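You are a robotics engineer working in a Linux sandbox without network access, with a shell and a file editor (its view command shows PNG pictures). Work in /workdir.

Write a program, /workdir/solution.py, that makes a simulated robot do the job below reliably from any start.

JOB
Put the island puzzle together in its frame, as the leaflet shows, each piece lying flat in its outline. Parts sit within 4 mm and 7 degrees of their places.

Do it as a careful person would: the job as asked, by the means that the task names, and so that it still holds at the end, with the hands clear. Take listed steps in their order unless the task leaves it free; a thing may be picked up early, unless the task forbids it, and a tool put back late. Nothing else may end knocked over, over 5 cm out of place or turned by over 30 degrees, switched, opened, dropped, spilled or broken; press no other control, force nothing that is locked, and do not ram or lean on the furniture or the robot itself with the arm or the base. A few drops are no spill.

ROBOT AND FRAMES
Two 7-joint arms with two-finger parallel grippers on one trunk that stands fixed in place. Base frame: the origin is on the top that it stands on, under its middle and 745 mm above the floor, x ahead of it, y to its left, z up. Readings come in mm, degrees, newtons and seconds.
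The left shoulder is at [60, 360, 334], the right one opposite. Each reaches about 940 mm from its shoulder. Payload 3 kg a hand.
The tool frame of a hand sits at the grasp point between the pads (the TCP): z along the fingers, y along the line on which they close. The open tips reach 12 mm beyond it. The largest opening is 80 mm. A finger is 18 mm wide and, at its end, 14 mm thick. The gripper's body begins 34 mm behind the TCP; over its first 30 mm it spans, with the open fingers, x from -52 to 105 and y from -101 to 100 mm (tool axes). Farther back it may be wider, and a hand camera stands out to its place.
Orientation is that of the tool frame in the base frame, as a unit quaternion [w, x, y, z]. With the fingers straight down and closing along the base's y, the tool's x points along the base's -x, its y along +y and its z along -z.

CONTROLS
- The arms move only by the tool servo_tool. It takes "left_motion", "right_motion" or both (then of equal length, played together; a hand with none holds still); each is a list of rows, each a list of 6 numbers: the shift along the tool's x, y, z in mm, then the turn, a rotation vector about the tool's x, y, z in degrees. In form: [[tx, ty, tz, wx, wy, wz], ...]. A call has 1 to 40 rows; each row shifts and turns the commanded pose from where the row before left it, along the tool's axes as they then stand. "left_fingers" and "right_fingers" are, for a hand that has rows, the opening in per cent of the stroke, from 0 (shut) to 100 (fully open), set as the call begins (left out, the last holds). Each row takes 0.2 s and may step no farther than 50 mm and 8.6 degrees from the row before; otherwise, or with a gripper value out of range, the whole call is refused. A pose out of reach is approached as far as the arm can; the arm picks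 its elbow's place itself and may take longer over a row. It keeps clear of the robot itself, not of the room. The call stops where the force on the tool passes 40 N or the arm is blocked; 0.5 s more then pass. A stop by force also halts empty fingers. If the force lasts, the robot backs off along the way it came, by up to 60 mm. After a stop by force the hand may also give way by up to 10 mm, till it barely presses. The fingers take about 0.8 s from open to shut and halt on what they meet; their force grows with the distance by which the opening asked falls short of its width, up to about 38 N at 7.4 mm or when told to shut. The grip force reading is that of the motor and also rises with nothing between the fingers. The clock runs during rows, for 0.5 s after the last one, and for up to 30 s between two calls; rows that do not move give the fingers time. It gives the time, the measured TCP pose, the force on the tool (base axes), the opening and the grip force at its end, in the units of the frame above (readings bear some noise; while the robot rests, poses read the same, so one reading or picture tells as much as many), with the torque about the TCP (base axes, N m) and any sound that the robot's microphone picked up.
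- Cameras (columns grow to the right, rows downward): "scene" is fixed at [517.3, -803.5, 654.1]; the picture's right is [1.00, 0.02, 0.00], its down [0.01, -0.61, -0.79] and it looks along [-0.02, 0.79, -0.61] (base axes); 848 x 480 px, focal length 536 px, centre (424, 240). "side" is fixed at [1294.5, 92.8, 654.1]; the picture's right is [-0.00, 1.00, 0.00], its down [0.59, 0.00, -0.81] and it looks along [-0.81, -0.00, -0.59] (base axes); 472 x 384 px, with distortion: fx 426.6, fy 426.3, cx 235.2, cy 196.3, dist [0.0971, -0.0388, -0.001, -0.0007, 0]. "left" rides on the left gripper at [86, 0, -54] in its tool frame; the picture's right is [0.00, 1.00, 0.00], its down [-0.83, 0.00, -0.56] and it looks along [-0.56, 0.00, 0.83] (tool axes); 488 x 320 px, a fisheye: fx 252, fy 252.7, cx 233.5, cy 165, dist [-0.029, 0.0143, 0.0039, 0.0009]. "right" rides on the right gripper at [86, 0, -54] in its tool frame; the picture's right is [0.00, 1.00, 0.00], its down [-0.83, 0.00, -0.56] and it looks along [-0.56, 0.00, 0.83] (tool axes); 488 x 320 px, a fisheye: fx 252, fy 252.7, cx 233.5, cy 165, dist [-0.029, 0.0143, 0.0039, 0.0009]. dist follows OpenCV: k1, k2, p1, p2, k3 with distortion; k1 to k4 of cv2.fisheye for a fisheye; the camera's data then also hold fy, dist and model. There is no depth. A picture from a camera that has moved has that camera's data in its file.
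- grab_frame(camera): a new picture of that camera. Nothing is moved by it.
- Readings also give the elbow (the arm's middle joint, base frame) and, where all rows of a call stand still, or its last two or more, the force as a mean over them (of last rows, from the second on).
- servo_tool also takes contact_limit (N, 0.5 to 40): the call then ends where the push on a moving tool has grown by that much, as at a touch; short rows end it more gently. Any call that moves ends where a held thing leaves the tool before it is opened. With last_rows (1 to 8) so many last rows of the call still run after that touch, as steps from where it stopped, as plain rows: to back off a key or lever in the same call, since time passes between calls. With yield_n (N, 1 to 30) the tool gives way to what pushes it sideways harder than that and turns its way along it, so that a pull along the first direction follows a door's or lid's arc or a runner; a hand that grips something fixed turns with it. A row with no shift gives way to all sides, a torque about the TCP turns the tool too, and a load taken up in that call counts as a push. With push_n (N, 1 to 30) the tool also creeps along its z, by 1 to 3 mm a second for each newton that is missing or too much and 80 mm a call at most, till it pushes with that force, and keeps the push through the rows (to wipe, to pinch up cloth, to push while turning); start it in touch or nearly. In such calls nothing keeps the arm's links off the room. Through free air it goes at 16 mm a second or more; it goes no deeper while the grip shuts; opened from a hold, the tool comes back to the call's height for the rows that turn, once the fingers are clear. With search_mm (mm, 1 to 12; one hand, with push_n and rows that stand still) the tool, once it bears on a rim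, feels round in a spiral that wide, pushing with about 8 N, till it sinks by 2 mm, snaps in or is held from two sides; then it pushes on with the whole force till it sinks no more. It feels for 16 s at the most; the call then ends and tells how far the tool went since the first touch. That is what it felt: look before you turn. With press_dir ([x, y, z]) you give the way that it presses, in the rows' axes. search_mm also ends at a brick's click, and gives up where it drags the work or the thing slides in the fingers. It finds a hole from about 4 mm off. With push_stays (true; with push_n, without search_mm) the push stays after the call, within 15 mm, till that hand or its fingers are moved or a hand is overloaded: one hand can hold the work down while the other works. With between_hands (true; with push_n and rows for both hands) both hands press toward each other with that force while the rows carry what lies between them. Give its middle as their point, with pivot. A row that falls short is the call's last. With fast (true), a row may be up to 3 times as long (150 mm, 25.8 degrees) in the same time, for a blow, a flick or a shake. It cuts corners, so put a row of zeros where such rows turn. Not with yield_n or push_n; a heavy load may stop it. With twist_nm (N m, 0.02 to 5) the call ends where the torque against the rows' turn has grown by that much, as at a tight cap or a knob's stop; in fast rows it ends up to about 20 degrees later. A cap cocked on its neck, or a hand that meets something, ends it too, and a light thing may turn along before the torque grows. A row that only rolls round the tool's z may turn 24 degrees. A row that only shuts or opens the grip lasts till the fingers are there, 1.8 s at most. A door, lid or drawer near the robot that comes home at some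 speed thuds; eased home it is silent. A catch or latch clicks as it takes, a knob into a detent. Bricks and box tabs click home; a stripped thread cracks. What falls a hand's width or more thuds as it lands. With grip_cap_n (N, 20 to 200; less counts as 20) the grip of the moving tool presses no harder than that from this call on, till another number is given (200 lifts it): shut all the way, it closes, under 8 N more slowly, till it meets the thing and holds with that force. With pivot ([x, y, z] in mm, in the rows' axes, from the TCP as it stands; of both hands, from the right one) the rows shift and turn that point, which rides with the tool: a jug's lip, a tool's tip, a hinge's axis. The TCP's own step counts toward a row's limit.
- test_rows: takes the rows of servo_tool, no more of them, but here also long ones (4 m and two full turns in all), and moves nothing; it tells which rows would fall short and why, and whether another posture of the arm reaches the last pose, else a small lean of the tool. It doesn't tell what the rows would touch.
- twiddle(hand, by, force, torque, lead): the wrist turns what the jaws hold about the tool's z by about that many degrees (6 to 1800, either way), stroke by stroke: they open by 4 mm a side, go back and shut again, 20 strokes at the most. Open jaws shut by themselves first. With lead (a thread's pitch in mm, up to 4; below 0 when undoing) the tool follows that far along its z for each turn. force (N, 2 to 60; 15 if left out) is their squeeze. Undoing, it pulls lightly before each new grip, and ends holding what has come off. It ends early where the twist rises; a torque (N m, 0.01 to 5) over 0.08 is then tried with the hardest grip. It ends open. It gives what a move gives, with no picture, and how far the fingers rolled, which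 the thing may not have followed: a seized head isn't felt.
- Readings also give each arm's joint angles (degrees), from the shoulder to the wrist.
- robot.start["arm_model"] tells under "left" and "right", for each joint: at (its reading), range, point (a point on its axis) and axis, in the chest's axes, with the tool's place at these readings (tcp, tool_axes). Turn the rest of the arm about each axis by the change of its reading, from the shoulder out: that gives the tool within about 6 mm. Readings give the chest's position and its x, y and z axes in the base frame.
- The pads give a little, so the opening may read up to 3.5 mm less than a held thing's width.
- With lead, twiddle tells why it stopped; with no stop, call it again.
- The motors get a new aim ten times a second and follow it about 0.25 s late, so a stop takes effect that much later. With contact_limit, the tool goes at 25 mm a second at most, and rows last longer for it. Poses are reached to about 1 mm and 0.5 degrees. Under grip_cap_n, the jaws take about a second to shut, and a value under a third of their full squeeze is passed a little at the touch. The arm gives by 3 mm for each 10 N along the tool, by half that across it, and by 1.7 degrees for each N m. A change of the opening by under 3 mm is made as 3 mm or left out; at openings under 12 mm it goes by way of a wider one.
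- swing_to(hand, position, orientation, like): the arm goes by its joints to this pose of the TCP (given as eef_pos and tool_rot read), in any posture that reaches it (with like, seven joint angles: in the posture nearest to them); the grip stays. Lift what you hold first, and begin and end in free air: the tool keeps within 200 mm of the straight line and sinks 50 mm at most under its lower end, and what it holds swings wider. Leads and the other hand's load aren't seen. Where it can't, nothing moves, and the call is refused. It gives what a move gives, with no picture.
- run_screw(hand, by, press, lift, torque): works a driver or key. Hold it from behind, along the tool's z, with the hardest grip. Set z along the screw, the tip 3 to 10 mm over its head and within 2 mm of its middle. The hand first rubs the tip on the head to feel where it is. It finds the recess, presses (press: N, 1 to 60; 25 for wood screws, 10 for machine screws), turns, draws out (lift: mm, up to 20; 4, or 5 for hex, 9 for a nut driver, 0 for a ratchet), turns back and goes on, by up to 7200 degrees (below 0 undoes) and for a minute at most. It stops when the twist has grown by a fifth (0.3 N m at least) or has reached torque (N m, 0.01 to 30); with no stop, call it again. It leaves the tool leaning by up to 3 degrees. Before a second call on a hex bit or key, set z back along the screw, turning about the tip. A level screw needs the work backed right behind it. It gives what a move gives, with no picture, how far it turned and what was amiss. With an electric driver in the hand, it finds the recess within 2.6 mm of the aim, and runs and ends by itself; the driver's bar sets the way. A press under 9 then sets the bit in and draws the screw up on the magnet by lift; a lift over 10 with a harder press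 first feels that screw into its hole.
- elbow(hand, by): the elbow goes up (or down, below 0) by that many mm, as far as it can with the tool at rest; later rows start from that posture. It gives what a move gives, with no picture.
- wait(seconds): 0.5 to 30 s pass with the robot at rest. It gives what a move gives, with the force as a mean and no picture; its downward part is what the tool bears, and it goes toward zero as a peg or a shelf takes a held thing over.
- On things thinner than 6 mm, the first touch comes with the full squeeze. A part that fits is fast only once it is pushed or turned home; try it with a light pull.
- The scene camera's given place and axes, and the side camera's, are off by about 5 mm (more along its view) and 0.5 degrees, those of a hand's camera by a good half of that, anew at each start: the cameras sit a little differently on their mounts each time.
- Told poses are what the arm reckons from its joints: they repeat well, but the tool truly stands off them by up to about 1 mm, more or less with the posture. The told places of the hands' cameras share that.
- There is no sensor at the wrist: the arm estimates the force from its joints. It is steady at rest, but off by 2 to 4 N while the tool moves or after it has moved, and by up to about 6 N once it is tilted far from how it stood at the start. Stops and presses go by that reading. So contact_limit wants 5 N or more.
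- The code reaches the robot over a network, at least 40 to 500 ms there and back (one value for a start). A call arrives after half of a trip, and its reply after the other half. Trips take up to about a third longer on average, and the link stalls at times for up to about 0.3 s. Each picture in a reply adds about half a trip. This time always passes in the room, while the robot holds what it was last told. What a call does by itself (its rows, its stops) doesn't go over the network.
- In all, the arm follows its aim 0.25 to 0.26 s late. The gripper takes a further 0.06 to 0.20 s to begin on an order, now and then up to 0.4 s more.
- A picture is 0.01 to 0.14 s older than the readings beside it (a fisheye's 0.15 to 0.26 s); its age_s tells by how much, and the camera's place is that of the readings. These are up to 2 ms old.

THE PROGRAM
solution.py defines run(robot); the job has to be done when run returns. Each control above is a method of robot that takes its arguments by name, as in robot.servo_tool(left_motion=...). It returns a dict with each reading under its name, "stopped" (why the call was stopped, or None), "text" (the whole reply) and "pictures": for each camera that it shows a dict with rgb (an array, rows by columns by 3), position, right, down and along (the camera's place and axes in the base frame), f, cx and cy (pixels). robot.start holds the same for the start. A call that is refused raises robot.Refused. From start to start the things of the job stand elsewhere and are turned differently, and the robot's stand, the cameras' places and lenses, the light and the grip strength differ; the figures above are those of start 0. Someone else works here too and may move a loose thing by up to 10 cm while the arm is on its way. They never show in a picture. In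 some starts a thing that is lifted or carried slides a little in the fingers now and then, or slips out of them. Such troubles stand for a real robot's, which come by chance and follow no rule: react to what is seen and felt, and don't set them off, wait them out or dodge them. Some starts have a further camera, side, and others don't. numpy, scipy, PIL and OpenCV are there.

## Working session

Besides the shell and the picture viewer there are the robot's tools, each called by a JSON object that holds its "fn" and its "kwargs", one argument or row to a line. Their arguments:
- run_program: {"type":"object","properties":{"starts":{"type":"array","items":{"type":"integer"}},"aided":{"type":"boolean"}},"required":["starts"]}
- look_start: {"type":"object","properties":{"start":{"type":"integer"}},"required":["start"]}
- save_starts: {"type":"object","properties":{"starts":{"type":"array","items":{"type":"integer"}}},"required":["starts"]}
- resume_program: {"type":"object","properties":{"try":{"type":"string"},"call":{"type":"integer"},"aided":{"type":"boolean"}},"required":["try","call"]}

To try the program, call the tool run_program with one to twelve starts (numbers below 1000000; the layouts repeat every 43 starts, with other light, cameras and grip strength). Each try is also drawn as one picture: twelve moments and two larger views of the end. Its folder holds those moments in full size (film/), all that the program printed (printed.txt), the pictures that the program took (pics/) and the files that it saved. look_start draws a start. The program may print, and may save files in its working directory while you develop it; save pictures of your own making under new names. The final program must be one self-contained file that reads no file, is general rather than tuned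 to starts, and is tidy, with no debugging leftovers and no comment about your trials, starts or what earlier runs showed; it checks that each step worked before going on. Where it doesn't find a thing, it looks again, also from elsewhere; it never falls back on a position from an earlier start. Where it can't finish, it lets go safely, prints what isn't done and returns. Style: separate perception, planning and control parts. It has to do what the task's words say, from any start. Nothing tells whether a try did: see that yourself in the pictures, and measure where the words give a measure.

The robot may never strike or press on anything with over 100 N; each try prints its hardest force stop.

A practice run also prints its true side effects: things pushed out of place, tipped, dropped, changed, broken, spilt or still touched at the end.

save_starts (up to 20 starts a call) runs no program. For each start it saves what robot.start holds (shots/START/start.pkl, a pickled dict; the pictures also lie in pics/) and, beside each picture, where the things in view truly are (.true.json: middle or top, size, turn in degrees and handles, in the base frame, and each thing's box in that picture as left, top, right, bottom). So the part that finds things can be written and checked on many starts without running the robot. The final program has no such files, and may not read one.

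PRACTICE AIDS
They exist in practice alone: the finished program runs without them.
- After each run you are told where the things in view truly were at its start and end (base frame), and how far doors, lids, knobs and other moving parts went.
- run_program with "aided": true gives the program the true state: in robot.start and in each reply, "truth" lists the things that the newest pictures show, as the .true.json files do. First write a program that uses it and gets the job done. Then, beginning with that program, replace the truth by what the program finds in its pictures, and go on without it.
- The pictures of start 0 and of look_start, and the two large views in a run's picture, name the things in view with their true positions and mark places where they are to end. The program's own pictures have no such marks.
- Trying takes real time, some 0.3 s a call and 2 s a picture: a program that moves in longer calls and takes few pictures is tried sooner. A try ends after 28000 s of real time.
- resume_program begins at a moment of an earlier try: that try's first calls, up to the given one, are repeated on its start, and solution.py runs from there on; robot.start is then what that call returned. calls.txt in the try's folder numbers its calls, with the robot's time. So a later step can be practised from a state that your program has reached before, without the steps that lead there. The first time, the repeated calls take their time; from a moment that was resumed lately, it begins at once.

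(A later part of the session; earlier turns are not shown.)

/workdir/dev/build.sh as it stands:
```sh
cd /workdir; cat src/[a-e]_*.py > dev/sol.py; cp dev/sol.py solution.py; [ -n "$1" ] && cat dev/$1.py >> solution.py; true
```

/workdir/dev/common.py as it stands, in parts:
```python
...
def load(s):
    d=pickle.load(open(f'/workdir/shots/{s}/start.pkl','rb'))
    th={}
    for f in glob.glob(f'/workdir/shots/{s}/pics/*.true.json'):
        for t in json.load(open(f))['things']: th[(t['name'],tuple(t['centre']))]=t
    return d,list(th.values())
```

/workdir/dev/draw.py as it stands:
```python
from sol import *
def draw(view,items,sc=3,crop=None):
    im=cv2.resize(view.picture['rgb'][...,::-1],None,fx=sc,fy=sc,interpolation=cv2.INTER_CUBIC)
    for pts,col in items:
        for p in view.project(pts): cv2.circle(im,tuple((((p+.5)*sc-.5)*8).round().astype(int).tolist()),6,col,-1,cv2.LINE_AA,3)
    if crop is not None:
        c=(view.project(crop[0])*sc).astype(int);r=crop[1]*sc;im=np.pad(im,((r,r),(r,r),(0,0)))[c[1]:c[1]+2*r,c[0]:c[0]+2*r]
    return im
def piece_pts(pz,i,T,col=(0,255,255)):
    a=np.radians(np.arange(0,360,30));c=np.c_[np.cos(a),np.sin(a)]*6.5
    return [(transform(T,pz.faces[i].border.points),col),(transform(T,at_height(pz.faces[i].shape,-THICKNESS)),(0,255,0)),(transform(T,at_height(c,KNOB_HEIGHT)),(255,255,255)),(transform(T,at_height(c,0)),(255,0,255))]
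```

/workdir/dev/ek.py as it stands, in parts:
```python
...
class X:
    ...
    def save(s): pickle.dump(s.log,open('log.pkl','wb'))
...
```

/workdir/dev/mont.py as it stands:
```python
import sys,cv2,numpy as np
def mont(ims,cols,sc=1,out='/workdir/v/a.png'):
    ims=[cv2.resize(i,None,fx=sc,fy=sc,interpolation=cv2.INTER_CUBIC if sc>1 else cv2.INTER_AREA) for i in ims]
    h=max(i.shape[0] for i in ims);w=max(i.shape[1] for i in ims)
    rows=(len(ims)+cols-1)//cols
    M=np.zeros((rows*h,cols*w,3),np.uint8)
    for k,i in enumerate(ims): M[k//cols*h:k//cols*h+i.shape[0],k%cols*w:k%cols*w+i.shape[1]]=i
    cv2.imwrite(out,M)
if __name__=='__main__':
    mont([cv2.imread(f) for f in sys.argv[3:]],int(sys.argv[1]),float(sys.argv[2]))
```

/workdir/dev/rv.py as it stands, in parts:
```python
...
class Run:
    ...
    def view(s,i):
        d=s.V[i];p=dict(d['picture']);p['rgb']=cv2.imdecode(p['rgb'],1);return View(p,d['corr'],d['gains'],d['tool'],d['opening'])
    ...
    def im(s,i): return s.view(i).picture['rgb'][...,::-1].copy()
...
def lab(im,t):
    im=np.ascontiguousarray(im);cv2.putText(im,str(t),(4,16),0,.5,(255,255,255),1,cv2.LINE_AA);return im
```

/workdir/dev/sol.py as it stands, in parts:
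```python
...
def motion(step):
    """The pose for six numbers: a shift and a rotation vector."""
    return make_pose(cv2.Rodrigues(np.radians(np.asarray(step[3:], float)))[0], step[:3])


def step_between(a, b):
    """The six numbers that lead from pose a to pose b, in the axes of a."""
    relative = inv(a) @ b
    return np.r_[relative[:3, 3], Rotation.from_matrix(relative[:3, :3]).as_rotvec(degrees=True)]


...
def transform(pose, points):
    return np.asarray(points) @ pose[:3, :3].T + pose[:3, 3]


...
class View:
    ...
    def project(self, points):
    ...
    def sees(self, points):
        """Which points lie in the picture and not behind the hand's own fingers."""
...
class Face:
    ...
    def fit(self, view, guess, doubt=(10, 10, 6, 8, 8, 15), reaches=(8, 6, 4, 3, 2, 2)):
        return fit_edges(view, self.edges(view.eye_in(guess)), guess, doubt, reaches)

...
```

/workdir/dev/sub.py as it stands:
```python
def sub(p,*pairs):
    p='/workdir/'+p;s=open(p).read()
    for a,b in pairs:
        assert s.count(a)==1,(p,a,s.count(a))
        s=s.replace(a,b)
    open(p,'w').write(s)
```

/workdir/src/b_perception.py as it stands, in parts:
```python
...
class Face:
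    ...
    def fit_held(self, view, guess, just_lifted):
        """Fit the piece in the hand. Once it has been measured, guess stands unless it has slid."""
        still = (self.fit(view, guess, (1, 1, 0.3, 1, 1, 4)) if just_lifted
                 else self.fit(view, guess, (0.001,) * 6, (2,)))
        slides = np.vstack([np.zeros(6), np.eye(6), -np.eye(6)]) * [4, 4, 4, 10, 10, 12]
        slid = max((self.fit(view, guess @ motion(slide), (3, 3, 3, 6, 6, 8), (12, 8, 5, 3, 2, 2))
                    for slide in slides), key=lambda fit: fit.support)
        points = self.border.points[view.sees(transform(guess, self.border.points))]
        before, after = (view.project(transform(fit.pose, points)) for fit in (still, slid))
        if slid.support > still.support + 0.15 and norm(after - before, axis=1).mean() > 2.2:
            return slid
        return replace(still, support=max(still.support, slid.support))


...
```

View /workdir/v/a.png

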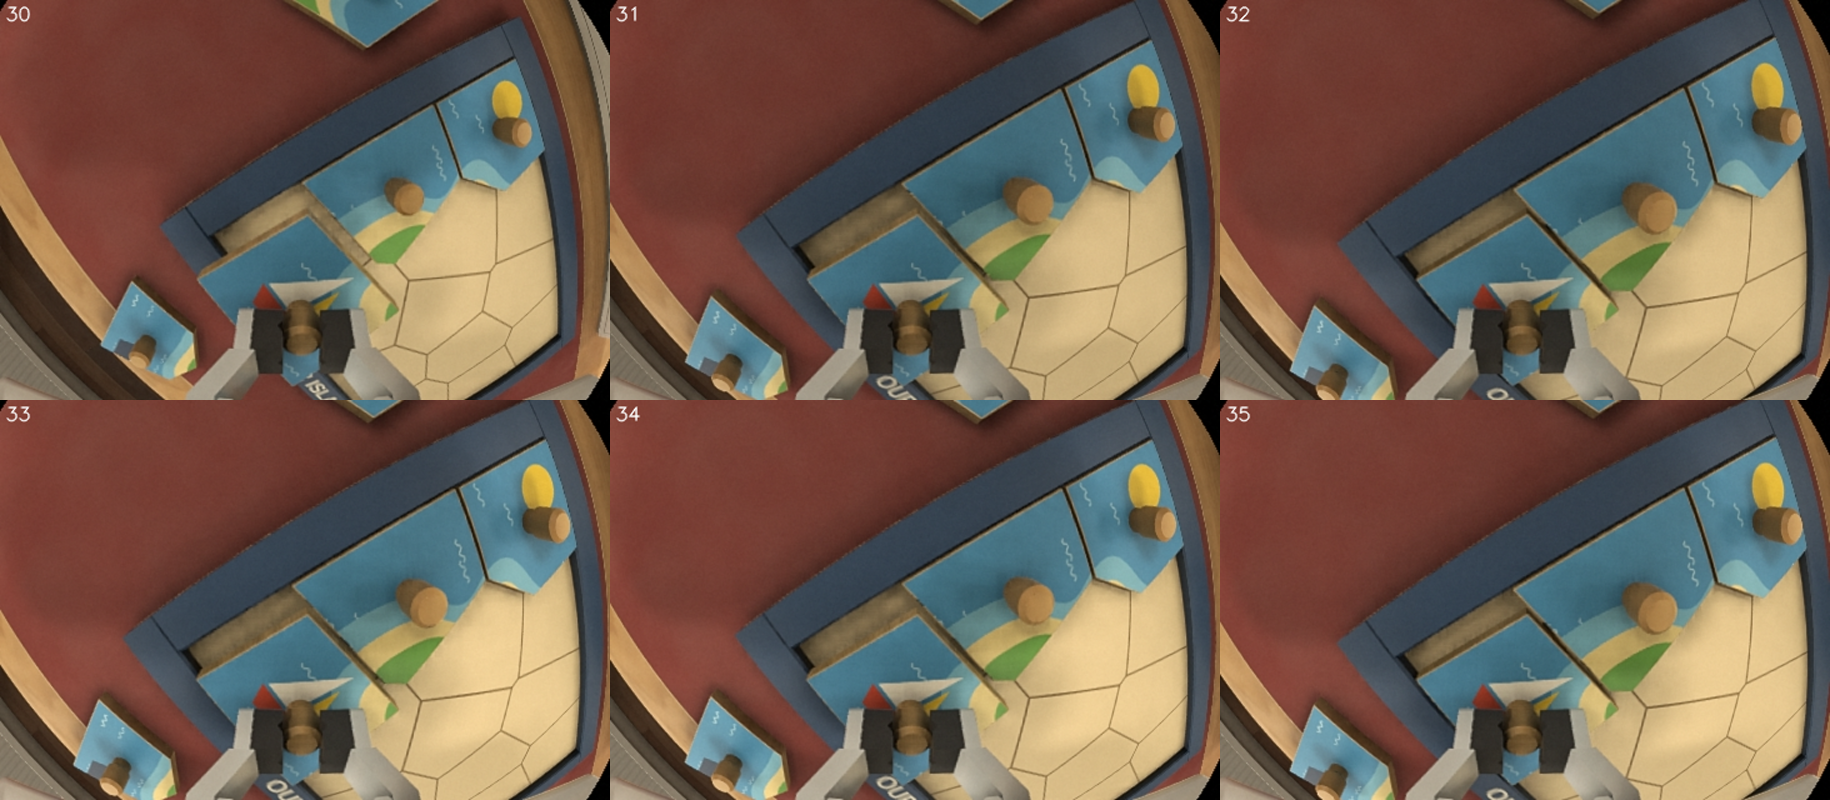

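```bash
cd /workdir/dev; export OMP_NUM_THREADS=1 OPENBLAS_NUM_THREADS=1; cat > t26.py <<'E'
from rv import *
import sys
out=[]
for st in (4,44,61,75,92,141,188,234,265,310,355,400):
    R=Run(12,st)
    for i,d in enumerate(R.V):
        if 'held' not in d: continue
        p,grip,was=d['held'];v=R.view(i);f=R.pz.faces[p];guess=v.tool@inv(grip)
        jl=not was
        still=(f.fit(v,guess,(1,1,.3,1,1,4)) if jl else f.fit(v,guess,(0.001,)*6,(2,)))
        slides=np.vstack([np.zeros(6),np.eye(6),-np.eye(6)])*[4,4,4,10,10,12]
        slid=max((f.fit(v,guess@motion(s),(3,3,3,6,6,8),(12,8,5,3,2,2)) for s in slides),key=lambda x:x.support)
        pts=f.border.points[v.sees(transform(guess,f.border.points))]
        b,a=(v.project(transform(x.pose,pts)) for x in (still,slid))
        out.append(np.r_[st,i,p,jl,still.support,slid.support,norm(a-b,axis=1).mean(),step_between(guess,still.pose),step_between(guess,slid.pose)])
np.save('held12.npy',np.array(out))
E
time python3 t26.py; python3 - <<'E'
import numpy as np
np.set_printoptions(suppress=True,precision=2,linewidth=200)
A=np.load('/workdir/dev/held12.npy');J=A[A[:,3]==1];print(len(A),len(J))
print('just lifted: still std',J[:,7:13].std(0),'slid mean',J[:,13:].mean(0),'std',J[:,13:].std(0))
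for r in J[(abs(J[:,15])>1.3)|(abs(J[:,12])>1.2)|(np.hypot(J[:,10],J[:,11])>1.3)]: print(r)
print('later')
K=A[A[:,3]==0]
for r in K[(abs(K[:,15])>2)]: print(r[:7],r[13:])
E
```

```text
648 166
just lifted: still std [0.32 0.33 0.14 0.36 0.41 0.58] slid mean [ 0.18 -0.19 -0.49  0.05  0.01  0.01] std [0.31 0.37 0.62 0.63 0.63 0.48]
[44.   66.    5.    1.    0.73  0.89  0.62  0.47 -0.58 -0.54  0.53 -0.16 -0.08  0.43 -1.16 -1.56  0.2   0.65 -0.47]
[61.   39.    4.    1.    0.75  0.8   0.52  0.03 -0.29 -0.54 -0.48  0.65  3.16  0.15 -0.72 -1.32 -1.07  0.22  3.25]
[75.   29.    0.    1.    0.56  0.9   1.9  -0.92  0.32 -0.37 -0.9   2.4   2.    0.6   0.07 -3.68 -0.07 -0.3   2.36]
[75.   80.    5.    1.    0.7   0.87  0.95 -0.66 -0.35 -0.07 -0.57  0.34  0.03 -0.21 -0.39 -1.42  1.81  4.22  0.28]
[92.   41.    8.    1.    0.39  0.89  2.33 -0.22  0.8  -0.34 -0.79  0.2   0.64  0.12 -0.06 -3.85  0.52 -0.1  -0.23]
[265.    30.     0.     1.     0.4    0.93   3.13  -1.86   1.06  -0.48  -1.64   3.14  -5.74   0.52   0.41  -5.56   0.53   0.25  -3.34]
[355.    84.     3.     1.     0.81   0.83   0.22   0.26  -0.07  -0.33   1.39   0.28  -0.23   0.35  -0.22  -0.71   1.56  -0.19  -0.01]
later
[ 4.   37.    4.    0.    0.27  0.7   2.59] [-0.44 -0.19 -2.15 -0.55  0.12 -1.71]
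[44.   43.    8.    0.    0.5   0.7   1.36] [ 0.31 -1.11 -2.08 -1.97  0.5  -1.12]
[44.   91.    6.    0.    0.4   0.56  1.48] [ 1.2   0.79 -2.1   2.62  0.69  0.17]
[61.   55.   11.    0.    0.14  0.85  6.04] [-0.13 -0.2  -4.89  0.15 -0.06 -3.15]
[ 61.   107.     6.     0.     0.07   0.68   6.41] [-0.6  -0.63 -6.77 -0.92  0.5   2.71]
[75.   30.    0.    0.    0.41  0.83  2.  ] [ 1.87 -0.51 -3.69  0.63 -2.68  0.29]
[75.   31.    0.    0.    0.41  0.85  2.1 ] [ 1.94 -0.45 -3.83  1.07 -2.74  0.38]
[75.   32.    0.    0.    0.45  0.86  2.03] [ 1.64 -0.33 -3.5   0.66 -2.11  0.21]
[75.   33.    0.    0.    0.39  0.84  2.09] [ 1.79 -0.46 -3.77  0.82 -2.26  0.36]
[75.   34.    0.    0.    0.37  0.85  2.08] [ 1.79 -0.47 -3.77  0.98 -2.15  0.41]
[75.   35.    0.    0.    0.43  0.86  2.05] [ 1.54 -0.32 -3.51  0.68 -1.73  0.28]
[75.   36.    0.    0.    0.38  0.85  2.05] [ 1.72 -0.46 -3.74  0.82 -1.95  0.39]
[75.   37.    0.    0.    0.38  0.86  2.06] [ 1.55 -0.39 -3.6   0.81 -1.57  0.46]
[75.   38.    0.    0.    0.35  0.85  2.07] [ 1.71 -0.48 -3.76  0.88 -1.72  0.5 ]
[75.   39.    0.    0.    0.34  0.85  2.17] [ 1.7  -0.51 -3.88  0.93 -1.58  0.65]
[75.   75.   10.    0.    0.1   0.88  6.03] [ 0.47 -0.68 -6.05 -0.93 -0.73 -2.3 ]
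[92.   42.    8.    0.    0.25  0.72  6.69] [ 0.23 -1.2  -2.82 -1.8   0.   -6.2 ]
[92.   72.    7.    0.    0.18  0.86  3.69] [-0.56 -0.41 -3.65 -0.61  0.25 -2.4 ]
[141.    56.    12.     0.     0.19   0.74   3.71] [ 0.2  -0.8  -4.   -0.51  1.63  2.03]
[141.    80.     9.     0.     0.44   0.55   1.31] [-0.84 -0.22 -2.15 -3.23  1.64  0.5 ]
[141.    81.     9.     0.     0.46   0.58   1.15] [-0.72 -0.18 -2.04 -2.91  0.9   0.45]
[234.    55.    12.     0.     0.14   0.79   4.06] [ 0.56  0.5  -4.27  0.69 -0.79 -2.22]
[265.    49.    11.     0.     0.46   0.81   1.14] [-0.15 -1.03 -2.08 -1.33  0.93  0.04]
[265.    55.    12.     0.     0.56   0.77   1.51] [-0.27  0.12 -3.23  1.25 -3.75 -0.3 ]
[265.    56.    12.     0.     0.62   0.78   1.31] [-0.21  0.19 -2.69  0.91 -2.9  -0.15]
[310.    59.    12.     0.     0.35   0.54   1.61] [ 1.39 -0.06 -2.69 -1.73  1.04 -0.56]
[400.    33.     0.     0.     0.23   0.53   4.4 ] [-0.6   1.44  2.76 -1.33  4.92  0.86]
[400.    34.     0.     0.     0.4    0.75   2.89] [ 0.87 -2.03 -3.94  0.58 -4.59  2.4 ]
[400.    45.     8.     0.     0.34   0.68   3.15] [ 0.15 -1.07 -2.19 -2.31 -1.85  3.24]
real	1m26.499s
user	1m26.244s
sys	0m0.220s
```

```bash
cd /workdir/dev; export OMP_NUM_THREADS=1 OPENBLAS_NUM_THREADS=1; awk '/ v3[1-5]\] | v4[3-7]\] /' ../runs/012_start400/log.txt | cut -c1-170 | grep -v "framefit\| rec "; cat > t25.py <<'E'
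from rv import *
R=Run(12,400)
ims=[lab(cv2.resize(R.im(i)[140:,120:360],None,fx=2,fy=2,interpolation=cv2.INTER_CUBIC),i) for i in (31,32,33,34,43,44,45,46)]
mont(ims,4,1)
E
python3 t25.py; python3 - <<'E'
import numpy as np
np.set_printoptions(suppress=True,precision=2,linewidth=200)
A=np.load('/workdir/dev/held12.npy');g=(A[:,5]-A[:,4])*A[:,6]
for k in np.argsort(-g)[22:40]: print(A[k,:7],g[k].round(2),A[k,13:])
E
```

```text
[  205.2 v31] known 13
[  205.2 v31] approached 0 [770.3  177.29  17.18  52.1    0.1 ]
[  210.0 v31]   move left [770.72 176.97  61.32] err [ 0.38 -0.57  0.38] 0.15 F [0.3, 1.0, 0.0] [-0.32, 0.05, -0.06] 40.0   
[  212.4 v31]   move left [770.72 176.97  33.32] err [-0.02 -0.07  0.58] 0.15 F [0.1, 0.7, 0.6] [-0.15, 0.01, 0.1] 40.0 g  
[  214.2 v31]   fingers left 0 12.6 24.1 [0.2, 0.7, 0.6]
[  216.0 v31]   move left [770.72 176.97  75.63] err [-0.22  0.03  0.47] 0.15 F [0.7, 1.8, -0.6] [-0.32, 0.11, 0.03] 12.6   
[  216.0 v32]   held  [-0.04 -0.15 -0.06  0.16  0.11 -0.13] intool [  1.83  -0.04 -16.68] 0.76 0.65
[  221.9 v32]   move left [492.39 -79.65  76.18] err [-0.19 -0.15  0.22] 0.15 F [0.0, 1.3, 0.2] [-0.24, 0.1, -0.15] 12.6   
[  221.9 v33]   held SLID [-0.6   1.44  2.76 -1.33  4.92  0.86] intool [  0.03  -0.63 -14.15] 0.53 0.64
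[  221.9 v33] entry 0 [8.   0.93 0.  ] 1.4286433435014307
[  225.3 v33]   move left [497.99 -74.71  48.4 ] err [ 0.61 -0.29 -0.1 ] 0.27 F [0.5, 0.6, -0.4] [-0.13, 0.1, -0.12] 12.6 g  
[  225.3 v34]   held SLID [ 0.87 -2.03 -3.94  0.58 -4.59  2.4 ] intool [  2.66  -0.08 -17.78] 0.75 0.65
[  225.3 v34] entry 0 [8.   0.92 0.  ] 1.4195890860806961
[  230.5 v34]   move left [496.64 -72.56  41.74] err [ 0.76 -0.84  0.06] 0.22 F [-0.1, 1.0, 0.3] [-0.09, -0.01, -0.08] 12.6 g  
[  230.5 v35]   held  [ 0.  0. -0. -0. -0.  0.] intool [  2.66  -0.08 -17.78] 0.8 0.66
[  233.8 v35]   move left [491.91 -79.81  41.23] err [ 1.09 -0.39  0.07] 0.22 F [0.7, 1.4, -0.9] [-0.22, 0.21, 0.02] 12.6 g  
[  235.4 v35]   move left [491.91 -79.81  39.93] err [ 0.99 -0.19  0.27] 0.22 F [0.1, 2.1, 0.0] [-0.32, 0.14, 0.08] 12.6 g  
[  239.0 v35]   move left [491.91 -79.81 115.  ] err [ 0.69 -0.59 -0.6 ] 0.19 F [-0.1, 0.9, 0.0] [-0.18, 0.05, -0.1] 27.7   
[  281.2 v43] known 13
[  281.2 v43] approached 8 [ 599.04 -122.25   17.06  -26.84    0.01]
[  285.3 v43]   move left [ 598.49 -123.36   62.25] err [ 0.11 -0.14 -0.15] 0.22 F [0.3, 1.3, 1.1] [-0.24, 0.09, -0.01] 40.0   
[  287.7 v43]   move left [ 598.49 -123.36   34.25] err [0.51 0.56 0.45] 0.22 F [-0.4, 0.4, 0.3] [-0.15, -0.09, -0.11] 40.0 g  
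[  289.7 v43]   fingers left 0 12.6 24.0 [-0.2, 0.2, 0.3]
[  291.5 v43]   move left [ 598.49 -123.36   76.6 ] err [ 0.21 -0.14  0.4 ] 0.22 F [-0.4, 0.6, -0.3] [-0.16, -0.04, -0.13] 12.6   
[  291.5 v44]   held  [-0.1  -0.34 -0.23 -0.06  0.3  -0.22] intool [  5.35  -0.1  -17.16] 0.88 0.55
[  295.9 v44]   move left [575.11   2.87  77.37] err [0.19 0.23 0.53] 0.35 F [0.1, 0.7, -0.5] [-0.13, 0.02, -0.03] 12.5   
[  295.9 v45]   held SLID [ 0.15 -1.07 -2.19 -2.31 -1.85  3.24] intool [  7.05   0.04 -18.91] 0.68 0.52
[  295.9 v45] entry 8 [2.47 2.5  0.  ] 3.0
[  299.5 v45]   move left [575.16   7.    54.3 ] err [0.44 0.4  0.  ] 0.2 F [-0.2, 1.2, 0.5] [-0.32, -0.15, -0.12] 12.5 g  
[  299.5 v46]   held  [-0.  0. -0.  0.  0. -0.] intool [  7.05   0.04 -18.91] 0.75 0.53
[  299.5 v46] entry 8 [2.58 2.5  0.  ] 3.0
[  303.1 v46]   move left [574.67   7.71  43.89] err [-0.27 -0.11 -0.19] 0.2 F [0.9, 0.8, -0.2] [-0.13, 0.01, -0.06] 12.5 g  
[  303.1 v47]   held  [ 0.  0. -0. -0. -0. -0.] intool [  7.05   0.04 -18.91] 0.81 0.53
[  306.1 v47]   move left [574.34   2.21  43.4 ] err [ 0.46 -0.31  0.3 ] 0.2 F [0.4, 2.3, -0.8] [-0.35, -0.07, -0.08] 12.5 g  
[  307.7 v47]   move left [574.35   2.21  42.1 ] err [ 0.15 -0.21  0.3 ] 0.2 F [0.5, 1.9, -0.5] [-0.27, -0.06, -0.07] 12.5 g  
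[  311.3 v47]   move left [574.35   2.21 115.  ] err [ 0.05 -0.01  0.5 ] 0.2 F [0.4, 1.5, -0.4] [-0.19, 0.03, -0.07] 27.5   
[75.   31.    0.    0.    0.41  0.85  2.1 ] 0.91 [ 1.94 -0.45 -3.83  1.07 -2.74  0.38]
[75.   35.    0.    0.    0.43  0.86  2.05] 0.89 [ 1.54 -0.32 -3.51  0.68 -1.73  0.28]
[75.   30.    0.    0.    0.41  0.83  2.  ] 0.84 [ 1.87 -0.51 -3.69  0.63 -2.68  0.29]
[75.   32.    0.    0.    0.45  0.86  2.03] 0.83 [ 1.64 -0.33 -3.5   0.66 -2.11  0.21]
[141.    44.     8.     0.     0.33   0.82   1.34] 0.66 [ 1.04  0.28 -2.   -0.87 -0.21 -0.4 ]
[75.   29.    0.    1.    0.56  0.9   1.9 ] 0.63 [ 0.6   0.07 -3.68 -0.07 -0.3   2.36]
[141.    45.     8.     0.     0.43   0.84   1.08] 0.45 [ 0.84  0.2  -1.59 -0.96 -0.24 -0.26]
[ 4.   76.    7.    0.    0.44  0.79  1.26] 0.44 [-0.34 -0.88 -1.75 -1.36  1.13  0.04]
[234.    76.     5.     0.     0.45   0.86   1.04] 0.43 [ 0.39 -1.23 -1.18  0.41  0.09 -0.16]
[265.    49.    11.     0.     0.46   0.81   1.14] 0.4 [-0.15 -1.03 -2.08 -1.33  0.93  0.04]
[234.    75.     5.     0.     0.42   0.75   1.22] 0.4 [ 0.37 -1.1  -1.13  0.61  0.79 -0.84]
[44.   26.    1.    0.    0.49  0.87  1.02] 0.38 [-0.19 -0.78 -1.46 -0.07  1.44 -0.6 ]
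[44.   73.    7.    0.    0.4   0.76  1.03] 0.37 [-0.12 -0.99 -1.8  -1.23  1.1  -0.17]
[234.    81.     7.     0.     0.48   0.8    1.1 ] 0.36 [-0.36 -0.94 -1.81 -1.61  0.65  0.09]
[355.    49.    11.     0.     0.44   0.76   1.11] 0.36 [-0.38 -0.69 -0.94 -0.33 -0.42  0.73]
[44.   25.    1.    0.    0.47  0.85  0.91] 0.34 [-0.19 -0.7  -1.47  0.24  0.2  -0.43]
[75.   90.    7.    0.    0.48  0.78  1.11] 0.34 [-0.39 -0.95 -1.75 -0.6  -0.39  0.29]
[400.    76.     7.     0.     0.53   0.85   0.98] 0.32 [-0.1  -0.79 -1.55 -0.45 -0.09  0.36]
```

View /workdir/v/a.png

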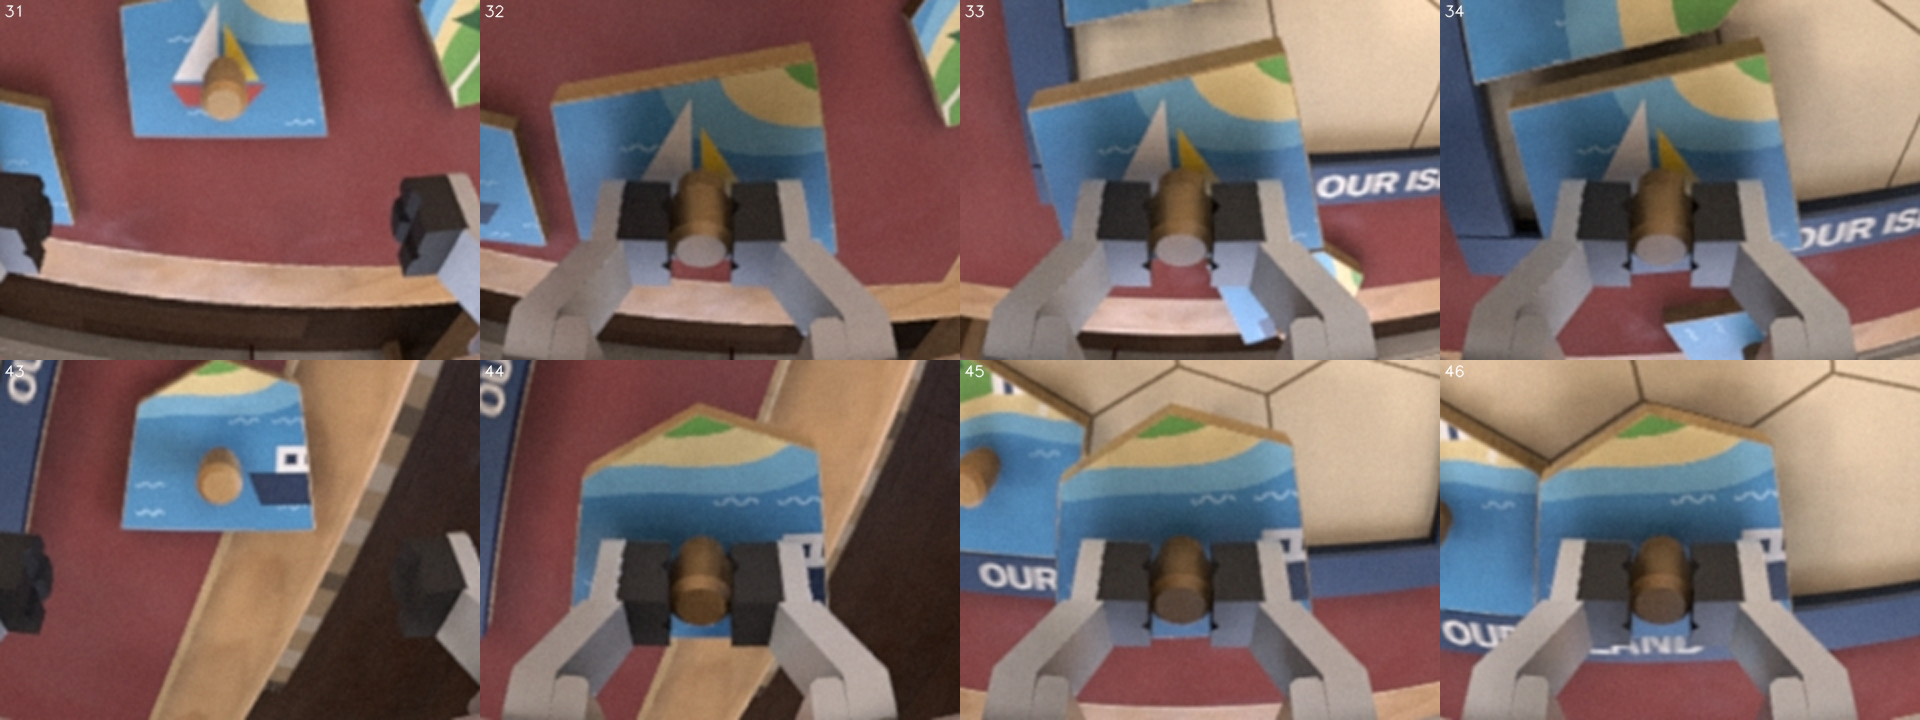

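```bash
cd /workdir/dev && python3 - <<'E'
from sub import sub
sub('src/b_perception.py',("axis=1).mean() > 2.2:","axis=1).mean() > 1.8:"))
print([43*(11+k)+l for k,l in enumerate((14,15,17,20,21,22,23,24,25,26,28,29))])
E
sh build.sh noside
```

```text
[487, 531, 576, 622, 666, 710, 754, 798, 842, 886, 931, 975]
```

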